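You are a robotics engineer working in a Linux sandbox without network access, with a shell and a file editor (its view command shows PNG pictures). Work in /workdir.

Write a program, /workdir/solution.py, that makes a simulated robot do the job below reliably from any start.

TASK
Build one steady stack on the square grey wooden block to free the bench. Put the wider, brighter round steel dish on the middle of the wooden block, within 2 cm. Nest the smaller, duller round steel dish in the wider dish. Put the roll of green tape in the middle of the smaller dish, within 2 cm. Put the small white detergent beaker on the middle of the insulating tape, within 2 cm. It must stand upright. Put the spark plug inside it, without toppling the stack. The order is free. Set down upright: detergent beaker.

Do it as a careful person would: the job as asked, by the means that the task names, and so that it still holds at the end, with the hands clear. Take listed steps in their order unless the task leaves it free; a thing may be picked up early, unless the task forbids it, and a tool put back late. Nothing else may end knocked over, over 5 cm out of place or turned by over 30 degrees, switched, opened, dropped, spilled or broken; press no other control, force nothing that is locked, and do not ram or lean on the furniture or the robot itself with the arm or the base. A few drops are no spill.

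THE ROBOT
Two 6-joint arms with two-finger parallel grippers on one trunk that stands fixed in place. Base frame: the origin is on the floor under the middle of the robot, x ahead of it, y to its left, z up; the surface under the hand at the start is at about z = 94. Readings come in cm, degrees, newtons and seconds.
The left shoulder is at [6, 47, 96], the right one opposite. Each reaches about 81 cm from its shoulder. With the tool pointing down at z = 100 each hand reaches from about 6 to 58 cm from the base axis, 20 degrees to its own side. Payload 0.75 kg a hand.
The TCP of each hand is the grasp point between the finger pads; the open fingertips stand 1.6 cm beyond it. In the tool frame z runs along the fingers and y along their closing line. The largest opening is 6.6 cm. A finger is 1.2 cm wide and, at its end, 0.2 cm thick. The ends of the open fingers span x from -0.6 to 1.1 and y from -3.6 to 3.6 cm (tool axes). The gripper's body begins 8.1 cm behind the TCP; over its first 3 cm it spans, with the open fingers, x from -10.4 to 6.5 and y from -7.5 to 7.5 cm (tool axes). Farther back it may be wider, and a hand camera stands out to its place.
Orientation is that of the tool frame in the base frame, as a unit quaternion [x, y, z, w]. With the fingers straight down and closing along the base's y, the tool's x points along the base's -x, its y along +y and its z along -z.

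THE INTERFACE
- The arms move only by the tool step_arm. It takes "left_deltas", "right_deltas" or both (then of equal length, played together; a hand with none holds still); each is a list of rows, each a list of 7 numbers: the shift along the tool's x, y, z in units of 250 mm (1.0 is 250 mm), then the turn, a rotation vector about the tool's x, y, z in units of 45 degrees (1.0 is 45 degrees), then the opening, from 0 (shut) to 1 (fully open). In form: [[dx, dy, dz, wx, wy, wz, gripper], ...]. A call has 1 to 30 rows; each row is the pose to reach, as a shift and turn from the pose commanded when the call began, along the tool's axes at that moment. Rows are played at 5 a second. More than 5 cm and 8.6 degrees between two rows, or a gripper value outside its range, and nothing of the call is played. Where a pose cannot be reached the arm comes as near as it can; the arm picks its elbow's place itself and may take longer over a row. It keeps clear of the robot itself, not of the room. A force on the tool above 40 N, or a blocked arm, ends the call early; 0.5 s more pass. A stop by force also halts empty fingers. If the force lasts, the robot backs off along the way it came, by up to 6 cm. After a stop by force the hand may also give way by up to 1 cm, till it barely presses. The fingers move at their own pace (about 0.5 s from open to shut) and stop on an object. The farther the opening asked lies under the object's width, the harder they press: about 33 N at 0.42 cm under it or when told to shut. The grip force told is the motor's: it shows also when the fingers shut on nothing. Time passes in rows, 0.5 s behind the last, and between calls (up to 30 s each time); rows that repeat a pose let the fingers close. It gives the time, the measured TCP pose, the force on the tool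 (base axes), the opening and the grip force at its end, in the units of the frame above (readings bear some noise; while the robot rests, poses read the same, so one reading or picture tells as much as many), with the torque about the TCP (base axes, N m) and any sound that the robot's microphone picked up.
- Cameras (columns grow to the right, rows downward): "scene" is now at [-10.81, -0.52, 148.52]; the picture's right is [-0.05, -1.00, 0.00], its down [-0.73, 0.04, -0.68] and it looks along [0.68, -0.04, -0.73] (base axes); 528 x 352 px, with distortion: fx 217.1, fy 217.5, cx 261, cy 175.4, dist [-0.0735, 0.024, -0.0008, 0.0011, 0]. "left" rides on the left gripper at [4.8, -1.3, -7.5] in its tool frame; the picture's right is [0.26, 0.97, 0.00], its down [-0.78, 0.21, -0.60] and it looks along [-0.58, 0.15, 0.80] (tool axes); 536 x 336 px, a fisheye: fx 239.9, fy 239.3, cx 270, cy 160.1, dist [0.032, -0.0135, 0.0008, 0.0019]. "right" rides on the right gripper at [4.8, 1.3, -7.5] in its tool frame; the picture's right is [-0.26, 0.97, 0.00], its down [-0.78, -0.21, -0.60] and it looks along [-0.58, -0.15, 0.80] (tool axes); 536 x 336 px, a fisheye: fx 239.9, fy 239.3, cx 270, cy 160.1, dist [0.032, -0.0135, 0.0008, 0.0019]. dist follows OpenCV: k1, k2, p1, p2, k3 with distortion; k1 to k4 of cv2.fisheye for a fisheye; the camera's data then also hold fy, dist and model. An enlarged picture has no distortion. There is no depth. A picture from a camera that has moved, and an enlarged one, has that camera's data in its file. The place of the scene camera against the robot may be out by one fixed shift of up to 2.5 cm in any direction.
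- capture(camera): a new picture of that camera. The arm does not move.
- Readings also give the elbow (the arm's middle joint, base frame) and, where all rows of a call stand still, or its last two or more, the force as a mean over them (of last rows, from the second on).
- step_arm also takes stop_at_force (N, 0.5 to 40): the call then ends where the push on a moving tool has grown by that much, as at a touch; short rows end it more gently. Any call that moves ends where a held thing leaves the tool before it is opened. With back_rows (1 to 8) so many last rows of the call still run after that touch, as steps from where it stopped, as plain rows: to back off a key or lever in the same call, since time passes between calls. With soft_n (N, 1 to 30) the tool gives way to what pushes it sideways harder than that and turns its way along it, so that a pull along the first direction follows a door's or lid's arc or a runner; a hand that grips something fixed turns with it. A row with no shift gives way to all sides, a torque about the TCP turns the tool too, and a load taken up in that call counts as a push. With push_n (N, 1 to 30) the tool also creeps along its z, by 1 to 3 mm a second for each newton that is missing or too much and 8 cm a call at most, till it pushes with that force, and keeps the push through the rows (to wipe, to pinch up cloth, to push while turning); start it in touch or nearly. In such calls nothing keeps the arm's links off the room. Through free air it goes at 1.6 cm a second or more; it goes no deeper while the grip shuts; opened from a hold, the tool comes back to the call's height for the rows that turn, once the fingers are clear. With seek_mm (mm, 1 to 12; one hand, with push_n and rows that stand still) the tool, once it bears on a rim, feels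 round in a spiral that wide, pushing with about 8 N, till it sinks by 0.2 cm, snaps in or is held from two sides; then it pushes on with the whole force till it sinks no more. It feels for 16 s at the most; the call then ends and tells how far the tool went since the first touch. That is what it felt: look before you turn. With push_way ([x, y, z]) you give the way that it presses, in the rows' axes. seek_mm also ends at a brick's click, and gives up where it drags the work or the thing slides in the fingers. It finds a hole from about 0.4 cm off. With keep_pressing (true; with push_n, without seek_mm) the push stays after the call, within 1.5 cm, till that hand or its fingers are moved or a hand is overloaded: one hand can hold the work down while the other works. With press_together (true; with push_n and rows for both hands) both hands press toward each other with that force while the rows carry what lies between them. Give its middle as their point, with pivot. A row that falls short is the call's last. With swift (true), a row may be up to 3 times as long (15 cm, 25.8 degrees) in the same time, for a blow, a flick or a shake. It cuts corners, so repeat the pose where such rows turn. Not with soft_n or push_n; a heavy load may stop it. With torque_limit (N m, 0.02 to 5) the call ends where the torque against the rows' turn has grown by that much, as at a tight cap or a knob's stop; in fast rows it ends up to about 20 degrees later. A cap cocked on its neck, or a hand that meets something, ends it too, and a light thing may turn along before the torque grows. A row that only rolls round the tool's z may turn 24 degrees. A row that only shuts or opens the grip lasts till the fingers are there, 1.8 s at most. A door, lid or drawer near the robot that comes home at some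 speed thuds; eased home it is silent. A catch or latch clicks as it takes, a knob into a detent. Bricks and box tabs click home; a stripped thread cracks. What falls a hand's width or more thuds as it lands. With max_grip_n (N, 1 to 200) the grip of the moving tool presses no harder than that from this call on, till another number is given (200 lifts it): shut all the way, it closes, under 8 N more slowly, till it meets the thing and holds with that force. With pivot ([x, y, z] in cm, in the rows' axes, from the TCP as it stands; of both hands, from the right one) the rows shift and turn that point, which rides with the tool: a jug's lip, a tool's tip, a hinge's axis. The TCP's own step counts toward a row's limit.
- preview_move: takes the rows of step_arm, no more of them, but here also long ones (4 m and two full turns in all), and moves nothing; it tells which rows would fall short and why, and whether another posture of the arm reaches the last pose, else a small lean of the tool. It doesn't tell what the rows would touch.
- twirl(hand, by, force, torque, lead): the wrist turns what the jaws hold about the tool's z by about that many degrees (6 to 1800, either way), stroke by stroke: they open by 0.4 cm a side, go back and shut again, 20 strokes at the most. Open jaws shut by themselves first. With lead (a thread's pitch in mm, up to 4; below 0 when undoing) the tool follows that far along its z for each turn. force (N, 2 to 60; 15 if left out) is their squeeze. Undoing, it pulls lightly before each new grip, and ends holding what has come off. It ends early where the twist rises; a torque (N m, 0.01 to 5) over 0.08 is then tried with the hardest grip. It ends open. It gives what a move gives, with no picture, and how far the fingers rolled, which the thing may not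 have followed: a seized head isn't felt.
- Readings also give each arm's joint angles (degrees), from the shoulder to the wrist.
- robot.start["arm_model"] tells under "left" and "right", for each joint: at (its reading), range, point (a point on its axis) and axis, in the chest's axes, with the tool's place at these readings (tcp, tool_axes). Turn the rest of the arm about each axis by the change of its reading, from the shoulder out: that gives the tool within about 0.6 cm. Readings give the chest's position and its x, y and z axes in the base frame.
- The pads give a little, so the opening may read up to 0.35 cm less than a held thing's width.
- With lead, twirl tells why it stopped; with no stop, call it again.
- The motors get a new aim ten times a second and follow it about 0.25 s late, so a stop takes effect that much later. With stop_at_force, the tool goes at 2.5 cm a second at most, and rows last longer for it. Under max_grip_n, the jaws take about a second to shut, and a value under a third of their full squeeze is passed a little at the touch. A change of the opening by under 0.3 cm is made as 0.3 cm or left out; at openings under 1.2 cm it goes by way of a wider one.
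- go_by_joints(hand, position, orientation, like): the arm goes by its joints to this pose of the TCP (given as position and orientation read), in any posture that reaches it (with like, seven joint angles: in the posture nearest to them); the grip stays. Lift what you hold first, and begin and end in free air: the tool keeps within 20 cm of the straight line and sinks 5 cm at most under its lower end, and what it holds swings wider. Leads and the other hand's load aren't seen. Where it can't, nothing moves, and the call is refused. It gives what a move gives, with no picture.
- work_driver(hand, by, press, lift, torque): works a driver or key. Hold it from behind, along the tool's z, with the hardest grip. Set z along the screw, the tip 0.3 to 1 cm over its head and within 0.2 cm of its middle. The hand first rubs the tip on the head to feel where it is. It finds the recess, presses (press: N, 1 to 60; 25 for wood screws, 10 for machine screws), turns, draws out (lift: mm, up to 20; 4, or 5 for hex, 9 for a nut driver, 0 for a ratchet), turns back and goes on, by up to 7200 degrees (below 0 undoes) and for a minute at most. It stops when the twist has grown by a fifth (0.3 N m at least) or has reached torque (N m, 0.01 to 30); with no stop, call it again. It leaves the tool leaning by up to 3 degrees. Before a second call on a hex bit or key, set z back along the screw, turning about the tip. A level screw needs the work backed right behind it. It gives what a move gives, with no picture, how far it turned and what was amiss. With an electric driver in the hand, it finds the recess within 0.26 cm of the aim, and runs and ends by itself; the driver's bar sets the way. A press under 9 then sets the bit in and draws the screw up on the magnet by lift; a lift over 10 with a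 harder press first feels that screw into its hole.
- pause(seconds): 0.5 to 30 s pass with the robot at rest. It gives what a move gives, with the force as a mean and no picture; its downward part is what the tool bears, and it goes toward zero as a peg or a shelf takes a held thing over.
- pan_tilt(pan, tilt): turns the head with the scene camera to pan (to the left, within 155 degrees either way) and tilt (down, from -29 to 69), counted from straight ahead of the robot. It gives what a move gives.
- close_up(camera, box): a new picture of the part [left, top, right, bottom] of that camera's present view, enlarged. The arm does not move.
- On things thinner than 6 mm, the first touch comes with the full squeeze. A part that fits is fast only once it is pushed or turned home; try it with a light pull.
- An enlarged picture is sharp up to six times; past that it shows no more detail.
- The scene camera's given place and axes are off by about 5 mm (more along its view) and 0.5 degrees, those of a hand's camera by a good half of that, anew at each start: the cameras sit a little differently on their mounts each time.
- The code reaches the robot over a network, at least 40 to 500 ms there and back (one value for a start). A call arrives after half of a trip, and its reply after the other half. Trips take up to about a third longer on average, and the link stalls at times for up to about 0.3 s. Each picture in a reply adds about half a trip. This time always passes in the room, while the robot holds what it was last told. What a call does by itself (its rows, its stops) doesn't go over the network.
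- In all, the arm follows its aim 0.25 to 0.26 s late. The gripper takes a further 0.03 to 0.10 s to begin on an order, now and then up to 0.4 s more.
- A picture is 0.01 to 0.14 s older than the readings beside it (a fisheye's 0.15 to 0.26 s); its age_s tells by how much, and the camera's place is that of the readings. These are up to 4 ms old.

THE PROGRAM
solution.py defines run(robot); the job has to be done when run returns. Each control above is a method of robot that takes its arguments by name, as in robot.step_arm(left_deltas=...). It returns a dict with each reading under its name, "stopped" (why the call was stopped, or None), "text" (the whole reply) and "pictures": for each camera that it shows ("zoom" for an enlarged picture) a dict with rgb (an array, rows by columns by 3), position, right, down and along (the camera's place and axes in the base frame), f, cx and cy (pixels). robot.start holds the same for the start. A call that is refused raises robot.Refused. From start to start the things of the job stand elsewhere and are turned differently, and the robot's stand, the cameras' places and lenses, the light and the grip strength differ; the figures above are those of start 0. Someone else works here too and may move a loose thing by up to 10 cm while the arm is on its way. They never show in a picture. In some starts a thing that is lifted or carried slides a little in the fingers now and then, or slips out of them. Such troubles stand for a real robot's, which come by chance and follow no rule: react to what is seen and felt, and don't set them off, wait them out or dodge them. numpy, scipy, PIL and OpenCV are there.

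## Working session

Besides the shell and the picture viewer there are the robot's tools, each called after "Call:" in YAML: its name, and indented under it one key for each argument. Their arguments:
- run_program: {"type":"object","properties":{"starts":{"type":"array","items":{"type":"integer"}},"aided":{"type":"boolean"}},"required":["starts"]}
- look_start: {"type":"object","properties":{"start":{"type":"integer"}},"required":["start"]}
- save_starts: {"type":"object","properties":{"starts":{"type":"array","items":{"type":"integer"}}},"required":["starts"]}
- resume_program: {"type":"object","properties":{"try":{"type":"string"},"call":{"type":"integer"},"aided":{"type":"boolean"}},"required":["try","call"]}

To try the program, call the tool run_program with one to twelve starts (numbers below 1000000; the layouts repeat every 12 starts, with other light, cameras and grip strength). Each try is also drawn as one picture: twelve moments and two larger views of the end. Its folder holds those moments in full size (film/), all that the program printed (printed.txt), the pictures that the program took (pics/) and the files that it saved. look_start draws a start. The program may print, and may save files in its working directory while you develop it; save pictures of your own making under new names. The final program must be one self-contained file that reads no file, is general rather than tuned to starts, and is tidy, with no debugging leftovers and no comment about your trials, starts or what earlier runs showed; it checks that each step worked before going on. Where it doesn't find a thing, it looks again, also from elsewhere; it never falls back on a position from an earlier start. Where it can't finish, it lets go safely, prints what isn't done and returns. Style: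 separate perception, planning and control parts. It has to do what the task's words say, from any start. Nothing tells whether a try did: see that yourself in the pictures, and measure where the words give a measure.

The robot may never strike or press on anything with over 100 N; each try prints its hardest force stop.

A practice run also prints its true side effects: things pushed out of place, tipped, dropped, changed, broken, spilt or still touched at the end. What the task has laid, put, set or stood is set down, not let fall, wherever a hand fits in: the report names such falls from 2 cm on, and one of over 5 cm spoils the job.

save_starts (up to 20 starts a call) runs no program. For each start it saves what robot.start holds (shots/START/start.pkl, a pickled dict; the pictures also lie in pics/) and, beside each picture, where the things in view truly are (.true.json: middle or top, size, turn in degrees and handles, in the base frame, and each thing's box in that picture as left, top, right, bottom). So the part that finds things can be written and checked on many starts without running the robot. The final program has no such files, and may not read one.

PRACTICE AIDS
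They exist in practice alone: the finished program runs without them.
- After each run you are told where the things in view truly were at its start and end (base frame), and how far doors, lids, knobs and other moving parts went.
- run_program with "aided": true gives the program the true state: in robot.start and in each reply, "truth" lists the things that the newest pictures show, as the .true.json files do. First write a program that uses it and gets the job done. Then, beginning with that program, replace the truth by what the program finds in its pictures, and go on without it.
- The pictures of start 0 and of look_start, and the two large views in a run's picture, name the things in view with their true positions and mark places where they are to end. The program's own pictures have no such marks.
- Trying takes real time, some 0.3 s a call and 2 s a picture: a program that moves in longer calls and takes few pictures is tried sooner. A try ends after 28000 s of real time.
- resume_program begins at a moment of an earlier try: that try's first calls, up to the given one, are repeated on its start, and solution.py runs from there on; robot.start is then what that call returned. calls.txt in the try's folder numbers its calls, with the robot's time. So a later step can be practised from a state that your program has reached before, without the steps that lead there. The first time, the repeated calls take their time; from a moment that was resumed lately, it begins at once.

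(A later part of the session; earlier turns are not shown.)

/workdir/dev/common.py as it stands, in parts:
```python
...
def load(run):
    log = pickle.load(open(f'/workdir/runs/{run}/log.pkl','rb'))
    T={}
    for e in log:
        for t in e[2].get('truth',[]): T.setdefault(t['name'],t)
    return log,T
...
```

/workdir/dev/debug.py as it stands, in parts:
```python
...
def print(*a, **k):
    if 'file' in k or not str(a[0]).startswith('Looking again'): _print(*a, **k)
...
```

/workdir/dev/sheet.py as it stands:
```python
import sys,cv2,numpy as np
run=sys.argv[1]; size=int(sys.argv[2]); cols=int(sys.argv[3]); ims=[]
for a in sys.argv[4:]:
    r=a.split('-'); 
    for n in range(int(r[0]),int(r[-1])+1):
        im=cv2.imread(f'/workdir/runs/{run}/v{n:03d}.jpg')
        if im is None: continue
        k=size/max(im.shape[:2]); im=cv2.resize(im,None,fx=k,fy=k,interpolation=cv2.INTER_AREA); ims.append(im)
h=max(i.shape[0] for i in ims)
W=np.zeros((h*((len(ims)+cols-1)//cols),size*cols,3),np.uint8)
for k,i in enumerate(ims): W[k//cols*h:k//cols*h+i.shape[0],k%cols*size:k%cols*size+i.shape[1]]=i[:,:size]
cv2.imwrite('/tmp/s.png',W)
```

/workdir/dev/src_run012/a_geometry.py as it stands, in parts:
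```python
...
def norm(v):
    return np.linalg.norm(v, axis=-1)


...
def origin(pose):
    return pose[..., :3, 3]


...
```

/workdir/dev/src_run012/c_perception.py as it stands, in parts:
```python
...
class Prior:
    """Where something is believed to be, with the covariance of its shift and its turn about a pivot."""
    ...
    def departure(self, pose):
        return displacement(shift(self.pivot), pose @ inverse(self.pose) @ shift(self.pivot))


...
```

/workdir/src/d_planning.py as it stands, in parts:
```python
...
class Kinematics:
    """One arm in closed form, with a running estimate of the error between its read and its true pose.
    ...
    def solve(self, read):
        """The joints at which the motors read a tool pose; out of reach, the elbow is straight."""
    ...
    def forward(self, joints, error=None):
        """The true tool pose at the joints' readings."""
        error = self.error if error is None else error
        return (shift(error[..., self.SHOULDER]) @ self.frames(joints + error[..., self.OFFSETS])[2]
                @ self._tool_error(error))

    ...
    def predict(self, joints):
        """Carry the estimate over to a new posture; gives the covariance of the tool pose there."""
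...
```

View /tmp/s.png

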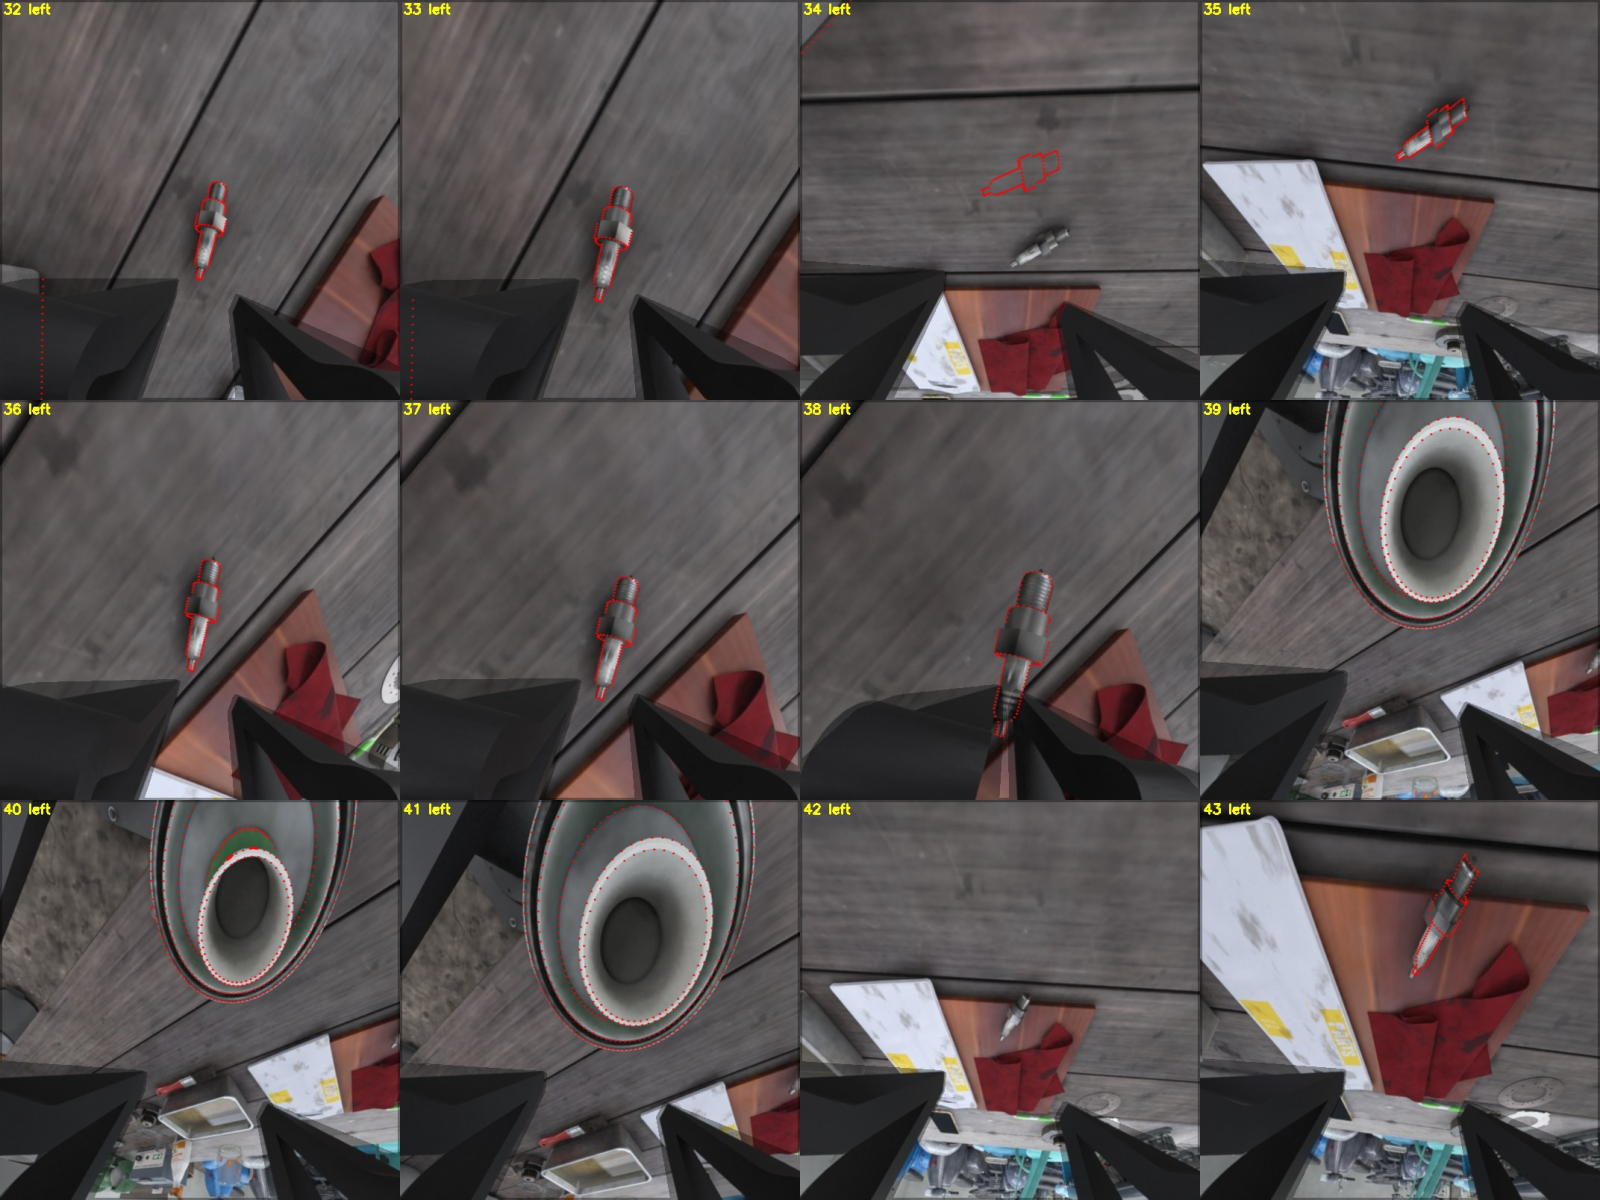

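```bash
cd /workdir && sed -n '1,/^#14 /p' runs/013_start111/log.txt | grep -vE 'rests1 z(99|100|101|103)|rests[23]' | sed -E 's/ trail .*\]//' | cut -c1-140 | head -120
```

```text
  c1 t2 l to [ 29.57  46.99 116.27] miss [-0.17 -0.13  0.16] 1.5 F[10. -2. 12.] w6.6 
   ? wooden block rests1 z94 score 0.64 at [38.66 10.68 94.  ] err[-1.64 -1.92 -0.  ] tilt0/0 4.2s
   ? wide dish rests1 z94 score 0.85 at [ 41.05 -13.79  94.  ] err[-1.85 -1.79  0.  ] tilt0/0 1.7s
   ? small dish rests1 z94 score 0.73 at [46.87 36.93 94.  ] err[-1.53 -1.97  0.05] tilt0/0 2.1s
   ? tape rests1 z94 score 0.95 at [52.55 22.52 94.  ] err[-1.55 -1.98  0.05] tilt0/0 2.4s
   ? beaker rests1 z94 score 0.91 at [52.8  11.75 94.  ] err[-1.7  -1.95 -0.05] tilt0/0 1.5s
   ? spark plug rests1 z94 score 0.44 at [57.8  32.22 95.16] err[-1.2  -1.98 -0.04] tilt90/0 11.6s
#1 scan 
     wooden block [38.79 10.72 94.  ] 0.68 err[-1.51 -1.88 -0.  ] tilt0/0 
     wide dish [ 40.94 -13.91  94.  ] 0.88 err[-1.96 -1.91  0.  ] tilt0/0 
     small dish [46.85 37.22 94.  ] 0.74 err[-1.55 -1.68  0.05] tilt0/0 
     tape [52.4 22.6 94. ] 0.95 err[-1.7  -1.9   0.05] tilt0/0 
     beaker [52.71 11.77 94.  ] 0.91 err[-1.79 -1.93 -0.05] tilt0/0 
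     spark plug [57.68 32.16 95.16] 0.47 err[-1.32 -2.04 -0.04] tilt90/0
  c9 t18 l to [ 47.63  14.88 116.53] miss [-0.09  0.3  -0.08] 0.5 F[-16.  12. -12.] w6.6 
  mount left [-0.04 -0.16  0.19]
#2 look c10 3.5s jump [-1.5  -2.18  0.21  1.34 -0.65 -2.4 ]
     + wooden 0.93@0.53 err[-1.7  -1.88  0.  ] tilt0/0
     + wide d 0.85@0.62 err[-1.77 -1.55  0.  ] tilt0/0
     + tape 0.92@1.00 err[-1.71 -2.08  0.05] tilt0/0
     + beaker 0.93@1.00 err[-1.74 -2.04 -0.05] tilt0/0
     - spark  0.37@0.15 err[-1.32 -2.04 -0.04] tilt90/0
== pick wide dish left OnTop cost 0.6 q [-58.  55.  32.  11.  70. -68.] grasp [-2.13  6.8   3.65] [ 0.41 -0.13 -0.9 ]
  c11 t22 l to [ 38.59  -4.74 103.98] miss [-0.03 -0.41  0.26] 0.8 F[-1.  3.  4.] w2.14 
#3 look c12 2.3s jump [ 0.06  0.02  0.08 -0.43 -0.62 -0.1 ]
     + wooden 0.70@0.17 err[-1.73 -1.78  0.  ] tilt0/0
     + wide d 0.86@0.88 err[-2.06 -1.16  0.  ] tilt0/0
  c13 t25 l to [ 39.66  -5.57 101.27] miss [-0.13 -0.12 -0.25] 0.3 F[-14.  21.  -7.] w2.14 
  c14 t26 l to [ 39.66  -5.57 101.27] miss [-0.04  0.02 -0.13] 0.3 F[-0. -1. -0.] w2.14 
!! MOVED steel parts dish [43.2, -12.5, 96.1]->[46.2, -17.6, 96.1] tilt 0
#4 look c15 1.8s jump [-0.    0.   -0.    0.02  0.03  0.03]
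     - wooden 0.52@0.12 err[-1.73 -1.78  0.  ] tilt0/0
     - wide d 0.06@0.60 err[-5.06  3.94  0.  ] tilt0/0
   ? wide dish rests1 z94 score 0.46 at [ 44.54 -19.34  94.  ] err[-1.66 -1.74  0.  ] tilt0/0 0.8s
!! setback the wide dish is not seen in its place
  c16 t30 l to [ 37.16  -3.9  107.47] miss [ 0.06 -0.22 -1.56] 1.7 F[ 10. -15.   2.] w2.14 
  c17 t34 l to [ 28.45  45.01 116.44] miss [-0.43  0.06  0.34] 2.0 F[10. -1.  9.] w2.14 
  c18 t38 r to [ 44.02 -10.86 110.38] miss [-0.09  0.23  0.1 ] 0.3 F[-12. -14.  -8.] w6.6 
  mount right [ 0.2   0.11 -0.3 ]
#5 look c19 3.2s jump [-3.74  4.03  2.16  7.16  3.4   1.74]
     - wooden 0.08@0.78 err[-1.73 -1.78  0.  ] tilt0/0
     + wide d 0.85@0.60 err[-5.    3.89  0.  ] tilt0/0
     - tape 0.16@0.76 err[-1.71 -2.08  0.05] tilt0/0
     - beaker 0.08@1.00 err[-1.74 -2.04 -0.05] tilt0/0
     - spark  0.11@1.00 err[-1.32 -2.04 -0.04] tilt90/0
!! lost wooden block
!! lost beaker
   ? wooden block rests1 z94 score 0.47 at [33.18 20.39 94.  ] err[-7.12  7.79  0.  ] tilt0/0 1.7s
   ? beaker rests1 z94 score 0.37 at [64.68  9.22 94.  ] err[10.18 -4.48 -0.05] tilt0/0 0.6s
   ? beaker rests1 z95 score 0.29 at [ 37.33 -11.66  95.4 ] err[-17.17 -25.36   1.35] tilt0/0 0.5s
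   ? beaker rests1 z96 score 0.63 at [50.59 19.84 95.9 ] err[-3.91  6.14  1.85] tilt0/0 0.3s
  c20 t46 r to [ 27.72 -44.58 117.86] miss [-0.24  0.17  0.35] 0.9 F[10.  1.  8.] w6.6 
  c21 t49 l to [ 39.43   9.94 116.51] miss [-0.19 -0.13  0.02] 0.3 F[-13.  15. -13.] w6.57 
#6 look c22 3.7s jump [ 0.02 -0.08  0.   -0.21  0.11 -0.29]
     - wooden 0.02@0.31 err[-7.12  7.79  0.  ] tilt0/0
     - wide d 0.11@0.59 err[-5.    3.89  0.  ] tilt0/0
     + tape 0.92@0.33 err[-1.72 -2.03  0.05] tilt0/0
     - beaker 0.11@1.00 err[-3.91  6.14  1.85] tilt0/0
!! lost wide dish
!! lost beaker
   ? wide dish rests1 z94 score 0.49 at [73.5 -4.1 94. ] err[27.3 13.5 -0. ] tilt0/0 0.8s
   ? beaker rests1 z94 score 0.89 at [52.7  11.75 94.  ] err[-1.8  -1.95 -0.05] tilt0/0 0.8s
   ? beaker rests1 z96 score 0.29 at [49.63 21.39 95.9 ] err[-4.87  7.69  1.85] tilt0/0 0.3s
  c23 t62 l to [ 36.78  17.21 108.5 ] miss [ 0.09 -0.31  0.21] 0.7 F[ 6. -6.  6.] w6.57 
#7 look c24 3.2s jump [-0.15  0.02 -0.06 -0.25 -0.56 -0.39]
     - wooden 0.04@1.00 err[-7.12  7.79  0.  ] tilt0/0
     + small  0.72@0.46 err[-1.55 -1.9   0.05] tilt0/0
     + beaker 0.77@0.98 err[-1.69 -1.71 -0.05] tilt0/0
     - spark  0.38@0.78 err[-1.32 -2.04 -0.04] tilt90/0
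!! lost wooden block
   ? wooden block rests1 z94 score 0.87 at [38.56 11.21 94.  ] err[-1.74 -1.39  0.  ] tilt0/0 1.9s
   ? wide dish rests1 z94 score 0.18 at [39.86 24.85 94.  ] err[-6.34 42.45  0.  ] tilt0/0 1.0s
  c25 t74 l to [ 40.99   8.75 114.34] miss [0.06 0.26 0.02] 0.2 F[-16.  16. -14.] w6.57 
#8 look c26 2.0s jump [-0.01  0.12 -0.02  0.35  0.72  0.06]
     + wooden 0.93@0.88 err[-1.74 -1.67  0.  ] tilt0/0
     + tape 0.93@1.00 err[-1.67 -1.9   0.05] tilt0/0
     + beaker 0.89@0.98 err[-1.76 -1.87 -0.05] tilt0/0
   ? wide dish rests1 z94 score 0.41 at [73.62 -4.55 94.  ] err[27.42 13.05 -0.  ] tilt0/0 0.5s
  c27 t86 l to [ 28.36  45.   116.36] miss [ 0.07 -0.04 -0.09] 0.6 F[11. -1.  9.] w6.57 
  c28 t89 r to [ 42.1  -12.89 116.51] miss [ 0.37 -0.1  -0.03] 0.5 F[-15. -15. -14.] w6.6 
#9 look c29 3.3s jump [ 0.02 -0.02 -0.01 -0.08 -0.04  0.04]
     - wooden 0.12@0.59 err[-1.74 -1.67  0.  ] tilt0/0
     - beaker 0.14@0.35 err[-1.76 -1.87 -0.05] tilt0/0
!! lost wooden block
   ? wooden block rests1 z94 score 0.21 at [ 72.5  -13.19  94.  ] err[ 32.2  -25.79  -0.  ] tilt0/0 1.7s
   ? wide dish rests1 z94 score 0.51 at [ 41.33 -12.21  94.  ] err[-4.87  5.39 -0.  ] tilt0/0 0.5s
  c30 t101 r to [ 27.72 -44.6  117.85] miss [0.03 0.04 0.13] 0.4 F[11.  1.  8.] w6.6 
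   ? wooden block rests1 z94 score 0.67 at [38.79 10.72 94.  ] err[-1.51 -1.88 -0.  ] tilt0/0 2.6s
   ? wide dish rests1 z94 score 0.89 at [ 44.1  -19.56  94.  ] err[-2.1  -1.96  0.  ] tilt0/0 0.6s
#10 scan 
     wooden block [38.81 10.72 94.  ] 0.68 err[-1.49 -1.88 -0.  ] tilt0/0 
     wide dish [ 44.1  -19.57  94.  ] 0.90 err[-2.1  -1.97  0.  ] tilt0/0 
     small dish [46.87 37.22 94.  ] 0.73 err[-1.53 -1.68  0.05] tilt0/0 
     tape [52.39 22.59 94.  ] 0.94 err[-1.71 -1.91  0.05] tilt0/0 
     beaker [52.71 11.76 94.  ] 0.91 err[-1.79 -1.94 -0.05] tilt0/0 
     spark plug [57.67 32.11 95.16] 0.46 err[-1.33 -2.09 -0.04] tilt90/0
  c38 t111 l to [ 41.62   7.85 110.38] miss [-0.02  0.   -0.14] 0.4 F[-14.  15. -10.] w6.57 
#11 look c39 2.5s jump [ 0.02  0.05  0.19  0.18 -0.13  0.63]
     + wooden 0.91@0.74 err[-1.74 -1.85  0.  ] tilt0/0
     + tape 0.91@0.63 err[-1.69 -1.94  0.05] tilt0/0
     + beaker 0.89@0.79 err[-1.75 -1.95 -0.05] tilt0/0
== pick wide dish right OnTop cost 0.9 q [ 51.  44.  57. -41.  78.  54.] grasp [-2.18  6.77  3.61] [ 0.55 -0.05 -0.83]
  c40 t115 l to [ 28.32  45.04 116.54] miss [-0.1  -0.25  0.16] 0.8 F[10. -1.  8.] w6.57 
  c41 t119 r to [ 41.08 -10.71 103.44] miss [ 0.1   0.   -0.24] 0.3 F[ -9. -13.  -2.] w2.14 
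#12 look c42 2.2s jump [ 0.   -0.06 -0.01 -0.19  0.07  0.06]
     - wide d 0.26@0.87 err[-2.1  -1.97  0.  ] tilt0/0
   ? wide dish rests1 z94 score 0.46 at [ 46.37 -26.69  94.  ] err[ 0.17 -9.09  0.  ] tilt0/0 0.5s
!! setback the wide dish is not seen in its place
  c43 t122 r to [ 37.72  -9.01 109.03] miss [ 0.02  0.08 -0.15] 0.5 F[-11. -21. -10.] w2.14 
  c44 t125 r to [ 47.38 -17.26 110.38] miss [ 0.25  0.14 -1.34] 1.6 F[21. 14.  9.] w6.6 
#13 look c45 1.9s jump [ 0.96 -3.23 -1.29 -7.65 -5.33  2.96]
     + wide d 0.90@0.68 err[-2.26 -1.57  0.  ] tilt0/0
== pick wide dish right OnTop cost 1.6 q [  52.   54.   37.  -37.   95. -116.] grasp [-1.8   6.76  3.13] [ 0.53 -0.15 -0.83]
  c47 t132 r to [ 41.62  -9.89 102.96] miss [-0.23  0.13 -0.08] 0.2 F[-15. -24.  -9.] w2.17 
#14 look c48 1.8s jump [-0.03 -1.54  0.67 -1.55  0.06 -3.73]
```

```bash
cd /workdir/dev && python sheet.py 013_start111 330 4 2-9
```

```text
(no output)
```

View /tmp/s.png

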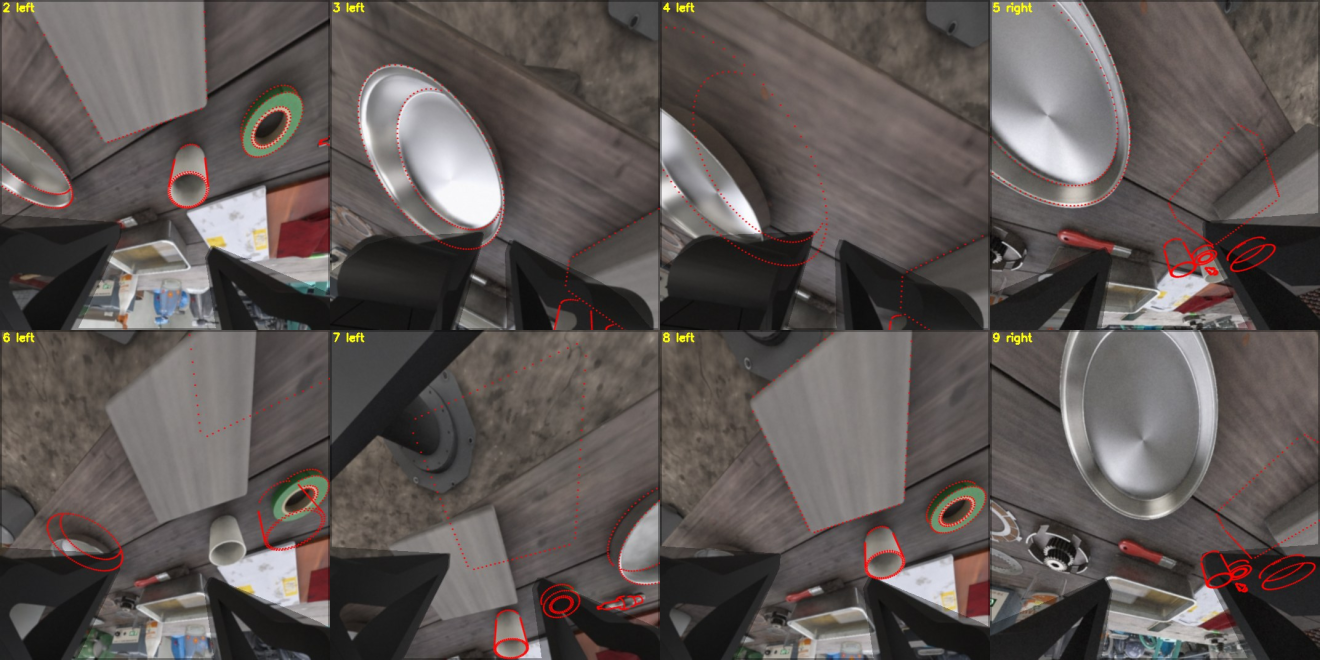

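```bash
cd /workdir && sed -n '/^#14 /,/== pick small/p' runs/013_start111/log.txt | grep -vE 'rests1 z(99|100|101|103)|rests[23]' | sed -E 's/ trail [^]]*\]//' | cut -c1-170 | head -70
```

```text
#14 look c48 1.8s jump [-0.03 -1.54  0.67 -1.55  0.06 -3.73]
     + wide d 0.72@0.74 err[-2.34 -1.39  0.  ] tilt0/0
  c49 t134 r to [ 42.88 -10.71 100.46] miss [ 0.13 -0.12  0.05] 0.3 F[-16. -22.  -5.] w2.17 
#15 look c50 1.3s jump [-0.07 -0.23 -0.18  1.09 -0.51 -0.48]
     + wide d 0.76@0.62 err[-2.32 -1.31  0.  ] tilt0/0
  c51 t136 r to [ 42.9  -10.63 100.46] miss [ 0.11 -0.07  0.11] 0.3 F[-16. -25.  -7.] w2.17 
  c52 t138 r to [ 44.67 -11.96  97.13] miss [-0.2   0.07 -0.07] 0.8 F[16. 25.  6.] w2.2 
  c53 grip (0.0, 40.0) w0.4 f21.0 moved [ 0.13 -0.16  0.15] F[16. 24.  6.] 
  c54 t142 r to [ 44.6  -12.06 101.21] miss [ 0.02  0.25 -0.95] 1.0 F[  1.   1. -11.] w0.4 
#16 look c55 1.7s jump [-0.01  0.02  0.01 -0.08  0.02 -0.04]
     H wide d 0.90@0.46 err[-2.31 -1.52  0.27] tilt1/1 grasp [-1.85  6.49  3.02] [ 0.56 -0.13 -0.82]
== place wide dish OnTop
  c58 t155 r to [ 32.48   7.8  110.02] miss [ 0.13  0.07 -1.34] 1.3 F[2. 3. 4.] w0.4 
#17 look c59 1.9s jump [-0.04 -0.09  0.02  0.11 -0.33 -0.27]
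     H wide d 0.84@0.46 err[-3.28 -0.58  1.25] tilt19/18 grasp [-1.65  6.63  3.05] [ 0.36 -0.26 -0.9 ]
!! setback the wide dish has shifted in the hand
  c60 grip (0.0,) w0.4 f21.2 moved [ 0.    0.01 -0.01] F[3. 2. 4.] 
== place wide dish OnTop
  c61 t160 r to [ 39.9  -14.41 105.05] miss [-0.07 -0.26  0.26] 0.4 F[2. 1. 3.] w0.4 
#18 look c62 1.9s jump [ 0. -0.  0.  0. -0. -0.]
     H wide d 0.86@0.45 err[-2.88 -0.31  1.03] tilt0/2 grasp [-1.66  6.64  3.14] [ 0.36 -0.26 -0.9 ]
  c63 t163 r to [ 39.9  -14.43 100.64] miss [ 0.1  -0.07  0.21] 0.6 F[3. 1. 4.] w0.4 
  c64 t164 r to [ 39.9  -14.43 100.64] miss [ 0.05 -0.04 -0.04] 0.3 F[ 1. -1.  2.] w0.4 
#19 look c65 1.8s jump [ 0. -0.  0.  0. -0. -0.]
     H wide d 0.86@0.46 err[-2.79 -0.29  1.01] tilt0/3 grasp [-1.69  6.63  3.14] [ 0.35 -0.26 -0.9 ]
  c66 t166 r to [ 39.93 -14.44  98.64] miss [-0.    0.08  0.03] 0.2 F[ 3. -0.  3.] w0.4 
#20 look c67 1.8s jump [ 0. -0.  0.  0. -0. -0.]
     H wide d 0.84@0.46 err[-2.71 -0.29  1.04] tilt0/3 grasp [-1.68  6.64  3.13] [ 0.35 -0.26 -0.9 ]
  c68 t168 r to [ 39.92 -14.44  96.98] miss [0.02 0.1  0.65] 0.8 F[ 7.  1. 16.] w0.4 
  c69 grip (2.2,) w2.17 f0.0 moved [-0.05 -0.05  0.01] F[-6. -4. -4.] 
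  c70 t173 r to [ 40.66 -17.44 103.9 ] miss [ 0.03 -0.06  0.36] 0.8 F[ 1.  1. -7.] w2.17 
#21 look c71 1.4s jump [-0.19 -0.17 -0.52 -2.84  0.96  0.22]
     + wooden 0.63@0.23 err[-1.65 -1.69  0.  ] tilt0/0
     + wide d 0.77@0.69 err[-2.81 -0.67 -0.  ] tilt0/0
== pick wide dish left OnTop cost 0.1 q [-52.  50.  39.  -2.  75. -85.] grasp [ 6.5  -2.9   3.58] [-0.26  0.09 -0.96]
  c72 t176 r to [ 27.63 -48.01 116.61] miss [-0.58  0.18  0.82] 2.2 F[10.  2.  8.] w2.17 
  c73 t181 l to [ 38.81  -0.4  104.31] miss [-0.02 -0.17  0.04] 0.2 F[-14.  19.  -7.] w2.17 
#22 look c74 2.2s jump [-0.51  0.65 -0.24 -0.24 -0.62 -0.51]
     - wooden 0.05@0.46 err[-1.65 -1.69  0.  ] tilt0/0
     + wide d 0.91@0.69 err[-2.54 -1.05  0.  ] tilt0/0
     - beaker 0.17@0.13 err[-1.75 -1.95 -0.05] tilt0/0
  c75 t183 l to [ 39.5   -1.5  101.43] miss [-0.15 -0.1  -0.06] 0.4 F[-20.  24. -11.] w2.17 
#23 look c76 1.7s jump [-0.04  0.08 -0.16 -0.55 -0.71  0.03]
     - wooden 0.14@0.18 err[-1.65 -1.69  0.  ] tilt0/0
     + wide d 0.80@0.67 err[-2.51 -1.11  0.  ] tilt0/0
  c77 t185 l to [ 39.53  -1.56 101.43] miss [-0.09 -0.11 -0.14] 0.1 F[-21.  26. -12.] w2.17 
  c78 t187 l to [40.08 -2.51 97.58] miss [ 0.14  0.29 -0.8 ] 1.6 F[-12.  16.  -1.] w2.17 
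  c79 grip (0.0, 40.0) w0.43 f20.9 moved [ 0.03 -0.35  0.17] F[ 12. -15.  12.] 
!! setback the left arm stopped early: stopped in row 6 (left hand): the force on the tool passed its limit at 40 N (the readings are from after the stop); the commanded 
  c80 t191 l to [ 40.24  -2.58 100.96] miss [-0.14  0.09 -2.69] 3.5 F[-15.  19.  -9.] w0.37 stopped in row 6 (left hand): the force on the tool passed its limit at 40 N (
  c81 grip (0.0,) w0.37 f21.2 moved [ 0.03  0.03 -0.03] F[-4.  4. -1.] 
!! setback the left arm stopped early: stopped in row 5 (left hand): the force on the tool passed its limit at 40 N (the readings are from after the stop); the commanded 
  c82 t194 l to [ 40.14  -2.46 105.25] miss [-0.05  0.04 -5.83] 7.2 F[  8. -10.   6.] w0.37 stopped in row 5 (left hand): the force on the tool passed its limit at 40 N (
  c83 grip (0.0,) w0.37 f21.1 moved [-0.01 -0.01 -0.03] F[  9. -12.   5.] 
!! setback the left arm stopped early: stopped in row 4 (left hand): the force on the tool passed its limit at 40 N (the readings are from after the stop); the commanded 
  c84 t196 l to [ 40.08  -2.42 106.42] miss [-0.03  0.06 -6.21] 7.8 F[ 3. -5.  4.] w0.37 stopped in row 4 (left hand): the force on the tool passed its limit at 40 N (the
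  c85 grip (0.0,) w0.37 f20.9 moved [-0.01  0.   -0.05] F[ 2. -5.  4.] 
== place wide dish OnTop
  c86 t201 l to [ 38.04  17.87 109.96] miss [-0.13  0.35 -0.68] 2.1 F[ 18. -12.   7.] w0.37 
#24 look c87 2.0s jump [-0.09 -0.53  0.04 -0.44  0.6   0.68]
     + wooden 0.90@0.18 err[-1.62 -1.51  0.  ] tilt0/0
     H wide d 0.83@0.47 err[-2.12 -2.09 -0.25] tilt8/9 grasp [ 6.52 -3.    3.33] [-0.33  0.17 -0.93]
     - small  0.09@0.23 err[-1.53 -1.68  0.05] tilt0/0
  c88 t204 l to [ 38.02  18.24 105.83] miss [-0.02 -0.08 -0.3 ] 0.9 F[ 17. -11.   4.] w0.37 
  c89 t205 l to [ 38.02  18.24 105.83] miss [-0.02 -0.09 -0.28] 0.5 F[ 16. -10.   2.] w0.37 
  c90 t206 l to [ 38.02  18.24 105.83] miss [0.19 0.23 0.03] 0.5 F[  1.  -2. -12.] w0.37 
#25 look c91 1.7s jump [ 0.02  0.04  0.    0.42 -0.01 -0.15]
     H wide d 0.81@0.47 err[-2.13 -2.11 -0.27] tilt1/3 grasp [ 6.53 -2.96  3.35] [-0.33  0.17 -0.93]
     - small  0.09@0.11 err[-1.53 -1.68  0.05] tilt0/0
  c92 t208 l to [ 37.98  18.23 103.85] miss [-0.07 -0.02 -0.09] 0.1 F[15. -8.  3.] w0.37 
```

```bash
cd /workdir && for a in "106 7 12" "109 6 9" "110 10 13"; do set -- $a; echo "--- $1"; sed -n "/^#$2 /,/^#$3 /p" runs/013_start$1/log.txt | grep -v '^  c' | cut -c1-130; done; echo --- 100; grep -E '^!!|spark' runs/013_start100/log.txt | head -24 | cut -c1-120
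```

```text
--- 106
#7 look c26 2.9s jump [ 0.36  0.37  0.42 -0.55 -1.37 -0.06]
     H wide d 0.85@0.38 err[-2.32  1.14  0.44] tilt1/0 grasp [-3.16  6.4   3.94] [ 0.62 -0.01 -0.79]
     + small  0.69@0.89 err[-1.43  0.97  0.05] tilt0/0
#8 look c30 2.7s jump [ 0.07 -0.24  0.13  0.44  0.81 -0.29]
     H wide d 0.83@0.40 err[-2.47  0.92  0.52] tilt1/1 grasp [-3.14  6.4   3.97] [ 0.61 -0.   -0.79]
     + small  0.74@0.47 err[-1.47  1.13  0.05] tilt0/0
!! setback the wooden block is hidden from the hand
#9 look c33 3.2s jump [ 0.1  -0.24 -0.01  1.74 -0.21  0.6 ]
     + wooden 0.93@0.50 err[-1.77  1.    0.  ] tilt0/0
     H wide d 0.85@0.38 err[-2.04  1.06  0.42] tilt39/39 grasp [-3.14  6.38  3.96] [ 0.61  0.01 -0.79]
     + small  0.91@0.49 err[-1.48  1.23  0.05] tilt0/0
     + beaker 0.94@0.87 err[-2.2   0.91 -0.05] tilt0/0
== place wide dish OnTop
#10 look c35 2.4s jump [-0.05  0.26 -0.16 -0.7  -1.49 -0.17]
     H wide d 0.88@0.40 err[-2.44  1.01  0.44] tilt2/2 grasp [-3.14  6.4   4.03] [ 0.62  0.02 -0.78]
     + small  0.78@0.87 err[-1.48  1.17  0.05] tilt0/0
#11 look c37 1.9s jump [ 0.04 -0.13  0.13 -0.05  0.54 -0.21]
     H wide d 0.89@0.40 err[-2.43  0.85  0.56] tilt1/1 grasp [-3.15  6.4   4.03] [ 0.62  0.03 -0.78]
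     + small  0.77@0.53 err[-1.49  1.21  0.05] tilt0/0
#12 look c39 2.9s jump [ 0.   -0.02  0.06 -0.07  0.19  0.01]
--- 109
#6 look c21 2.9s jump [ 0.17 -0.19  0.24 -0.35 -0.03 -0.34]
     + wooden 0.81@0.43 err[-1.77  1.23  0.  ] tilt0/0
     H wide d 0.80@0.49 err[-1.47  1.08 -0.2 ] tilt1/1 grasp [-1.93  6.96  3.79] [ 0.42 -0.26 -0.87]
     + small  0.67@0.51 err[-2.    0.89  0.05] tilt0/0
#7 look c23 1.9s jump [-0.19 -0.02 -0.03  0.23  0.22 -0.19]
     + wooden 0.46@0.46 err[-1.71  1.24  0.  ] tilt0/0
     H wide d 0.84@0.49 err[-1.68  1.13 -0.23] tilt0/1 grasp [-1.95  6.95  3.81] [ 0.42 -0.26 -0.87]
     - small  0.53@0.26 err[-2.    0.89  0.05] tilt0/0
   ? wooden block rests1 z94 score 0.24 at [31.59 22.33 94.  ] err[-6.21  0.83 -0.  ] tilt0/0 1.9s
!! setback the wooden block is not seen in its place
#8 look c26 4.1s jump [ 0.03 -0.14  0.01 -0.34 -0.72 -0.05]
     + wooden 0.95@0.55 err[-1.74  1.21  0.  ] tilt0/0
     H wide d 0.87@0.49 err[-1.72  1.2  -0.01] tilt29/30 grasp [-2.    6.92  3.82] [ 0.42 -0.26 -0.87]
     + small  0.64@0.53 err[-1.72  1.03  0.05] tilt0/0
     + tape 0.71@0.22 err[-1.82  1.2   0.05] tilt0/0
     + spark  0.53@1.00 err[-1.62  1.3  -0.04] tilt90/0
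== place wide dish OnTop
#9 look c28 2.6s jump [ 0.06  0.02 -0.09 -0.02 -0.57 -0.44]
--- 110
#10 look c35 2.3s jump [-0.08  0.07  0.55 -0.31  1.36 -0.29]
     + small  0.73@0.84 err[-0.82  1.05  0.05] tilt0/0
     + spark  0.72@0.19 err[-0.94  0.92 -0.04] tilt90/0
#11 look c37 2.0s jump [-0.05  0.06  0.05  0.04  0.44  0.17]
     + small  0.69@0.77 err[-0.79  1.03  0.05] tilt0/0
!! setback the small dish is not seen in the hand
#12 look c41 1.9s jump [ 0.01 -0.01 -0.04  0.07 -0.16  0.  ]
     H small  0.16@0.50 err[-0.89  1.22 -0.27] tilt0/3 grasp [-5.87 -1.58  3.62] [ 0.18  0.07 -0.98]
== place small dish OnTop
#13 look c44 2.5s jump [ 0.04  0.09 -0.01  0.53 -1.48  0.1 ]
--- 100
   ? spark plug rests1 z94 score 0.41 at [49.18 28.88 95.16] err[-0.82 -1.32 -0.04] tilt90/0 7.7s
     spark plug [49.09 28.84 95.16] 0.43 err[-0.91 -1.36 -0.04] tilt90/0
     - spark  0.19@1.00 err[-0.91 -1.36 -0.04] tilt90/0
!! lost spark plug
   ? spark plug rests1 z94 score 0.36 at [49.27 28.99 95.16] err[-0.73 -1.21 -0.04] tilt90/0 9.5s
     - spark  0.18@0.46 err[-0.73 -1.21 -0.04] tilt90/0
   ? spark plug rests1 z94 score 0.33 at [49.2  28.21 95.16] err[-0.8  -1.99 -0.04] tilt90/0 1.8s
     - spark  0.21@0.38 err[-0.8  -1.99 -0.04] tilt90/0
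   ? spark plug rests1 z94 score 0.34 at [50.89 24.35 95.16] err[ 0.89 -5.85 -0.04] tilt90/0 2.2s
!! setback the spark plug has moved
     - spark  0.10@0.58 err[ 0.89 -5.85 -0.04] tilt90/0
     - spark  0.05@0.30 err[ 0.89 -5.85 -0.04] tilt90/0
     - spark  0.09@0.55 err[ 0.89 -5.85 -0.04] tilt90/0
     - spark  0.16@0.75 err[ 0.89 -5.85 -0.04] tilt90/0
     - spark  0.11@0.38 err[ 0.89 -5.85 -0.04] tilt90/0
     - spark  0.11@0.27 err[ 0.89 -5.85 -0.04] tilt90/0
     - spark  0.17@0.58 err[ 0.89 -5.85 -0.04] tilt90/0
     - spark  0.09@0.85 err[ 0.89 -5.85 -0.04] tilt90/0
   ? spark plug rests1 z94 score 0.63 at [49.61 29.11 95.16] err[-0.39 -1.09 -0.04] tilt90/0 6.0s
!! setback the spark plug has moved
     + spark  0.63@1.00 err[-0.39 -1.11 -0.04] tilt90/0
     + spark  0.65@1.00 err[-0.41 -1.12 -0.04] tilt90/0
     + spark  0.63@1.00 err[-0.42 -1.07 -0.04] tilt90/0
     + spark  0.49@0.91 err[-0.44 -1.07 -0.04] tilt90/0
```

```bash
cd /workdir/dev && cat common.py | head -50; cat > r1.py <<'E'
from common import *
import glob,pickle,re
st=pickle.load(open('/workdir/shots/0/start.pkl','rb'))
rows=[]
for f in sorted(glob.glob('/workdir/runs/01[123]_*/v*.pkl')):
    d=pickle.load(open(f,'rb')); K=Kinematics(st,d['hand']); K.error,K.covariance,K.posture=d['error'],d['cov'],d['posture']
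    q=K.solve(d['read']); C=K.predict(q); P=Prior(d['pose'],C,origin(K.forward(q))); e=P.departure(d['after'])
    rows.append((e@np.linalg.solve(C,e),f[14:-4],d['sighted'],e,np.sqrt(np.diag(C))))
a=np.array([r[0] for r in rows]); print(len(a),np.percentile(a,[50,90,97,99]))
for r in sorted(rows,key=lambda r:-r[0])[:16]: print('%.0f'%r[0],*r[1:])
E
python r1.py; for f in ../runs/01[123]_*/log.txt; do grep -oE 'F\[[^]]*\]' $f | tr -d 'F[]' | python -c "
import sys,numpy as np
print('%.0f'%np.linalg.norm(np.loadtxt(sys.stdin),axis=1).max(),end=' ')"; done
```

```text
import glob, pickle, time, sys
import numpy as np, cv2
for f in sorted(glob.glob('/workdir/src/*.py')): exec(compile(open(f).read(), f, 'exec'))
np.set_printoptions(precision=2, suppress=True, linewidth=180)
NAMES=['wood offcut','steel parts dish','oil dish','insulating tape','beaker of detergent','spark plug']
def load(run):
    log = pickle.load(open(f'/workdir/runs/{run}/log.pkl','rb'))
    T={}
    for e in log:
        for t in e[2].get('truth',[]): T.setdefault(t['name'],t)
    return log,T
def true_pose(t,i):
    c=np.array(t['centre'])
    if i==5: return shift(c)@turn(Z,t['yaw'])@turn(Y,90)
    return shift([c[0],c[1],t['foot_top_z'][0]])@turn(Z,t['yaw'])
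def overlay(view, things, k=1, img=None, col=(255,0,0)):
    if img is None:
        img=(view.colour*(.6+.4*view.clear[...,None])).astype(np.uint8); img=cv2.resize(img,None,fx=k,fy=k,interpolation=cv2.INTER_CUBIC)
    for t in things:
        if t.pose is None: continue
        for u,v in (view.project(pictured_outline(view,t,things)[0])+.5)*k-.5:
            cv2.circle(img,(int(round(u*16)),int(round(v*16))),12,col,-1,cv2.LINE_AA,4)
    return img
def save(img,f): cv2.imwrite(f,img[...,::-1])
def grid(ims,cols):
    h=max(i.shape[0] for i in ims); w=max(i.shape[1] for i in ims)
    W=np.zeros((h*((len(ims)+cols-1)//cols),w*cols,3),np.uint8)
    for k,i in enumerate(ims): W[k//cols*h:k//cols*h+i.shape[0],k%cols*w:k%cols*w+i.shape[1]]=i
    return W
def loadv(run,n):
    d=pickle.load(open(f'/workdir/runs/{run}/v{n:03d}.pkl','rb'))
    P=d['pose']; rgb=cv2.imdecode(d['png'],1)
    v=View(dict(rgb=rgb,right=P[:3,0],down=P[:3,1],along=P[:3,2],position=P[:3,3],f=d['f'],cx=d['c'][0],cy=d['c'][1]))
    v.colour=rgb.astype(np.float32); v.tone=np.sqrt(v.colour); v.lightness=np.log(v.colour.min(2)+8)
    for finger in Gripper.fingers(d['width']): v.hide(transform(d['tool'], np.vstack([finger + 0.12 * way for way in (Z, Y, -Y, -X)])))
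    return v,d
1047 [0.51 2.61 4.63 8.29]
145 013_start111/v013 True [ 0.95 -3.22 -1.28 -7.61 -5.31  2.91] [0.48 0.43 0.35 1.44 1.4  2.42]
21 013_start111/v005 False [-3.74  4.02  2.15  7.15  3.38  1.78] [1.22 1.23 1.22 2.6  2.61 2.58]
20 011_start9/v004 True [-0.8   1.39 -0.05  1.66 -0.3   0.13] [0.49 0.43 0.39 1.24 1.31 1.28]
13 013_start103/v002 False [ 1.13 -2.07  0.37  4.52  3.34 -0.84] [1.76 1.79 0.86 2.38 2.66 2.73]
11 011_start9/v007 True [-0.94  1.36 -0.44  0.59  0.86 -0.8 ] [0.53 0.53 0.47 1.3  1.58 1.46]
11 012_start31/v002 False [1.04 0.64 0.04 5.56 4.21 0.59] [1.75 1.83 1.   2.5  2.68 2.61]
10 011_start8/v002 False [-0.18 -3.46 -0.35  4.41 -1.73 -1.73] [1.77 1.8  1.1  2.66 2.68 2.44]
10 012_start27/v007 True [-0.48 -0.05  0.04  1.48 -2.38 -0.13] [0.36 0.38 0.25 1.03 1.06 1.46]
10 012_start27/v028 True [-0.01 -0.01 -0.07 -0.12  0.76  2.65] [0.17 0.17 0.15 0.77 0.76 0.92]
9 013_start106/v002 False [-1.68  0.87 -0.08  4.2  -2.52 -3.67] [1.77 1.82 0.96 2.46 2.63 2.69]
9 013_start111/v021 True [-0.19 -0.17 -0.52 -2.84  0.96  0.22] [0.4  0.36 0.29 1.17 1.33 1.65]
8 013_start111/v022 True [-0.54  0.69 -0.15 -0.21 -0.4  -0.39] [0.33 0.31 0.24 1.05 1.04 1.1 ]
7 011_start9/v015 True [-0.43 -1.05  0.09 -0.11  1.47 -0.16] [0.55 0.41 0.3  1.23 1.12 1.28]
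7 013_start110/v010 True [-0.13  0.09  0.54 -0.51  1.32 -0.2 ] [0.41 0.39 0.26 1.05 1.06 1.06]
7 013_start104/v002 False [ 0.61 -1.85 -0.27  4.72 -1.05 -1.48] [1.77 1.8  1.09 2.66 2.68 2.45]
7 013_start104/v051 True [-0.22  0.04  0.21  0.43 -1.74  0.23] [0.2  0.19 0.17 0.86 0.86 0.98]
32 27 37 35 34 35 30 31 28 33 29 27 36 26 33 29 38 31 38 37 31 32 29 36 
```

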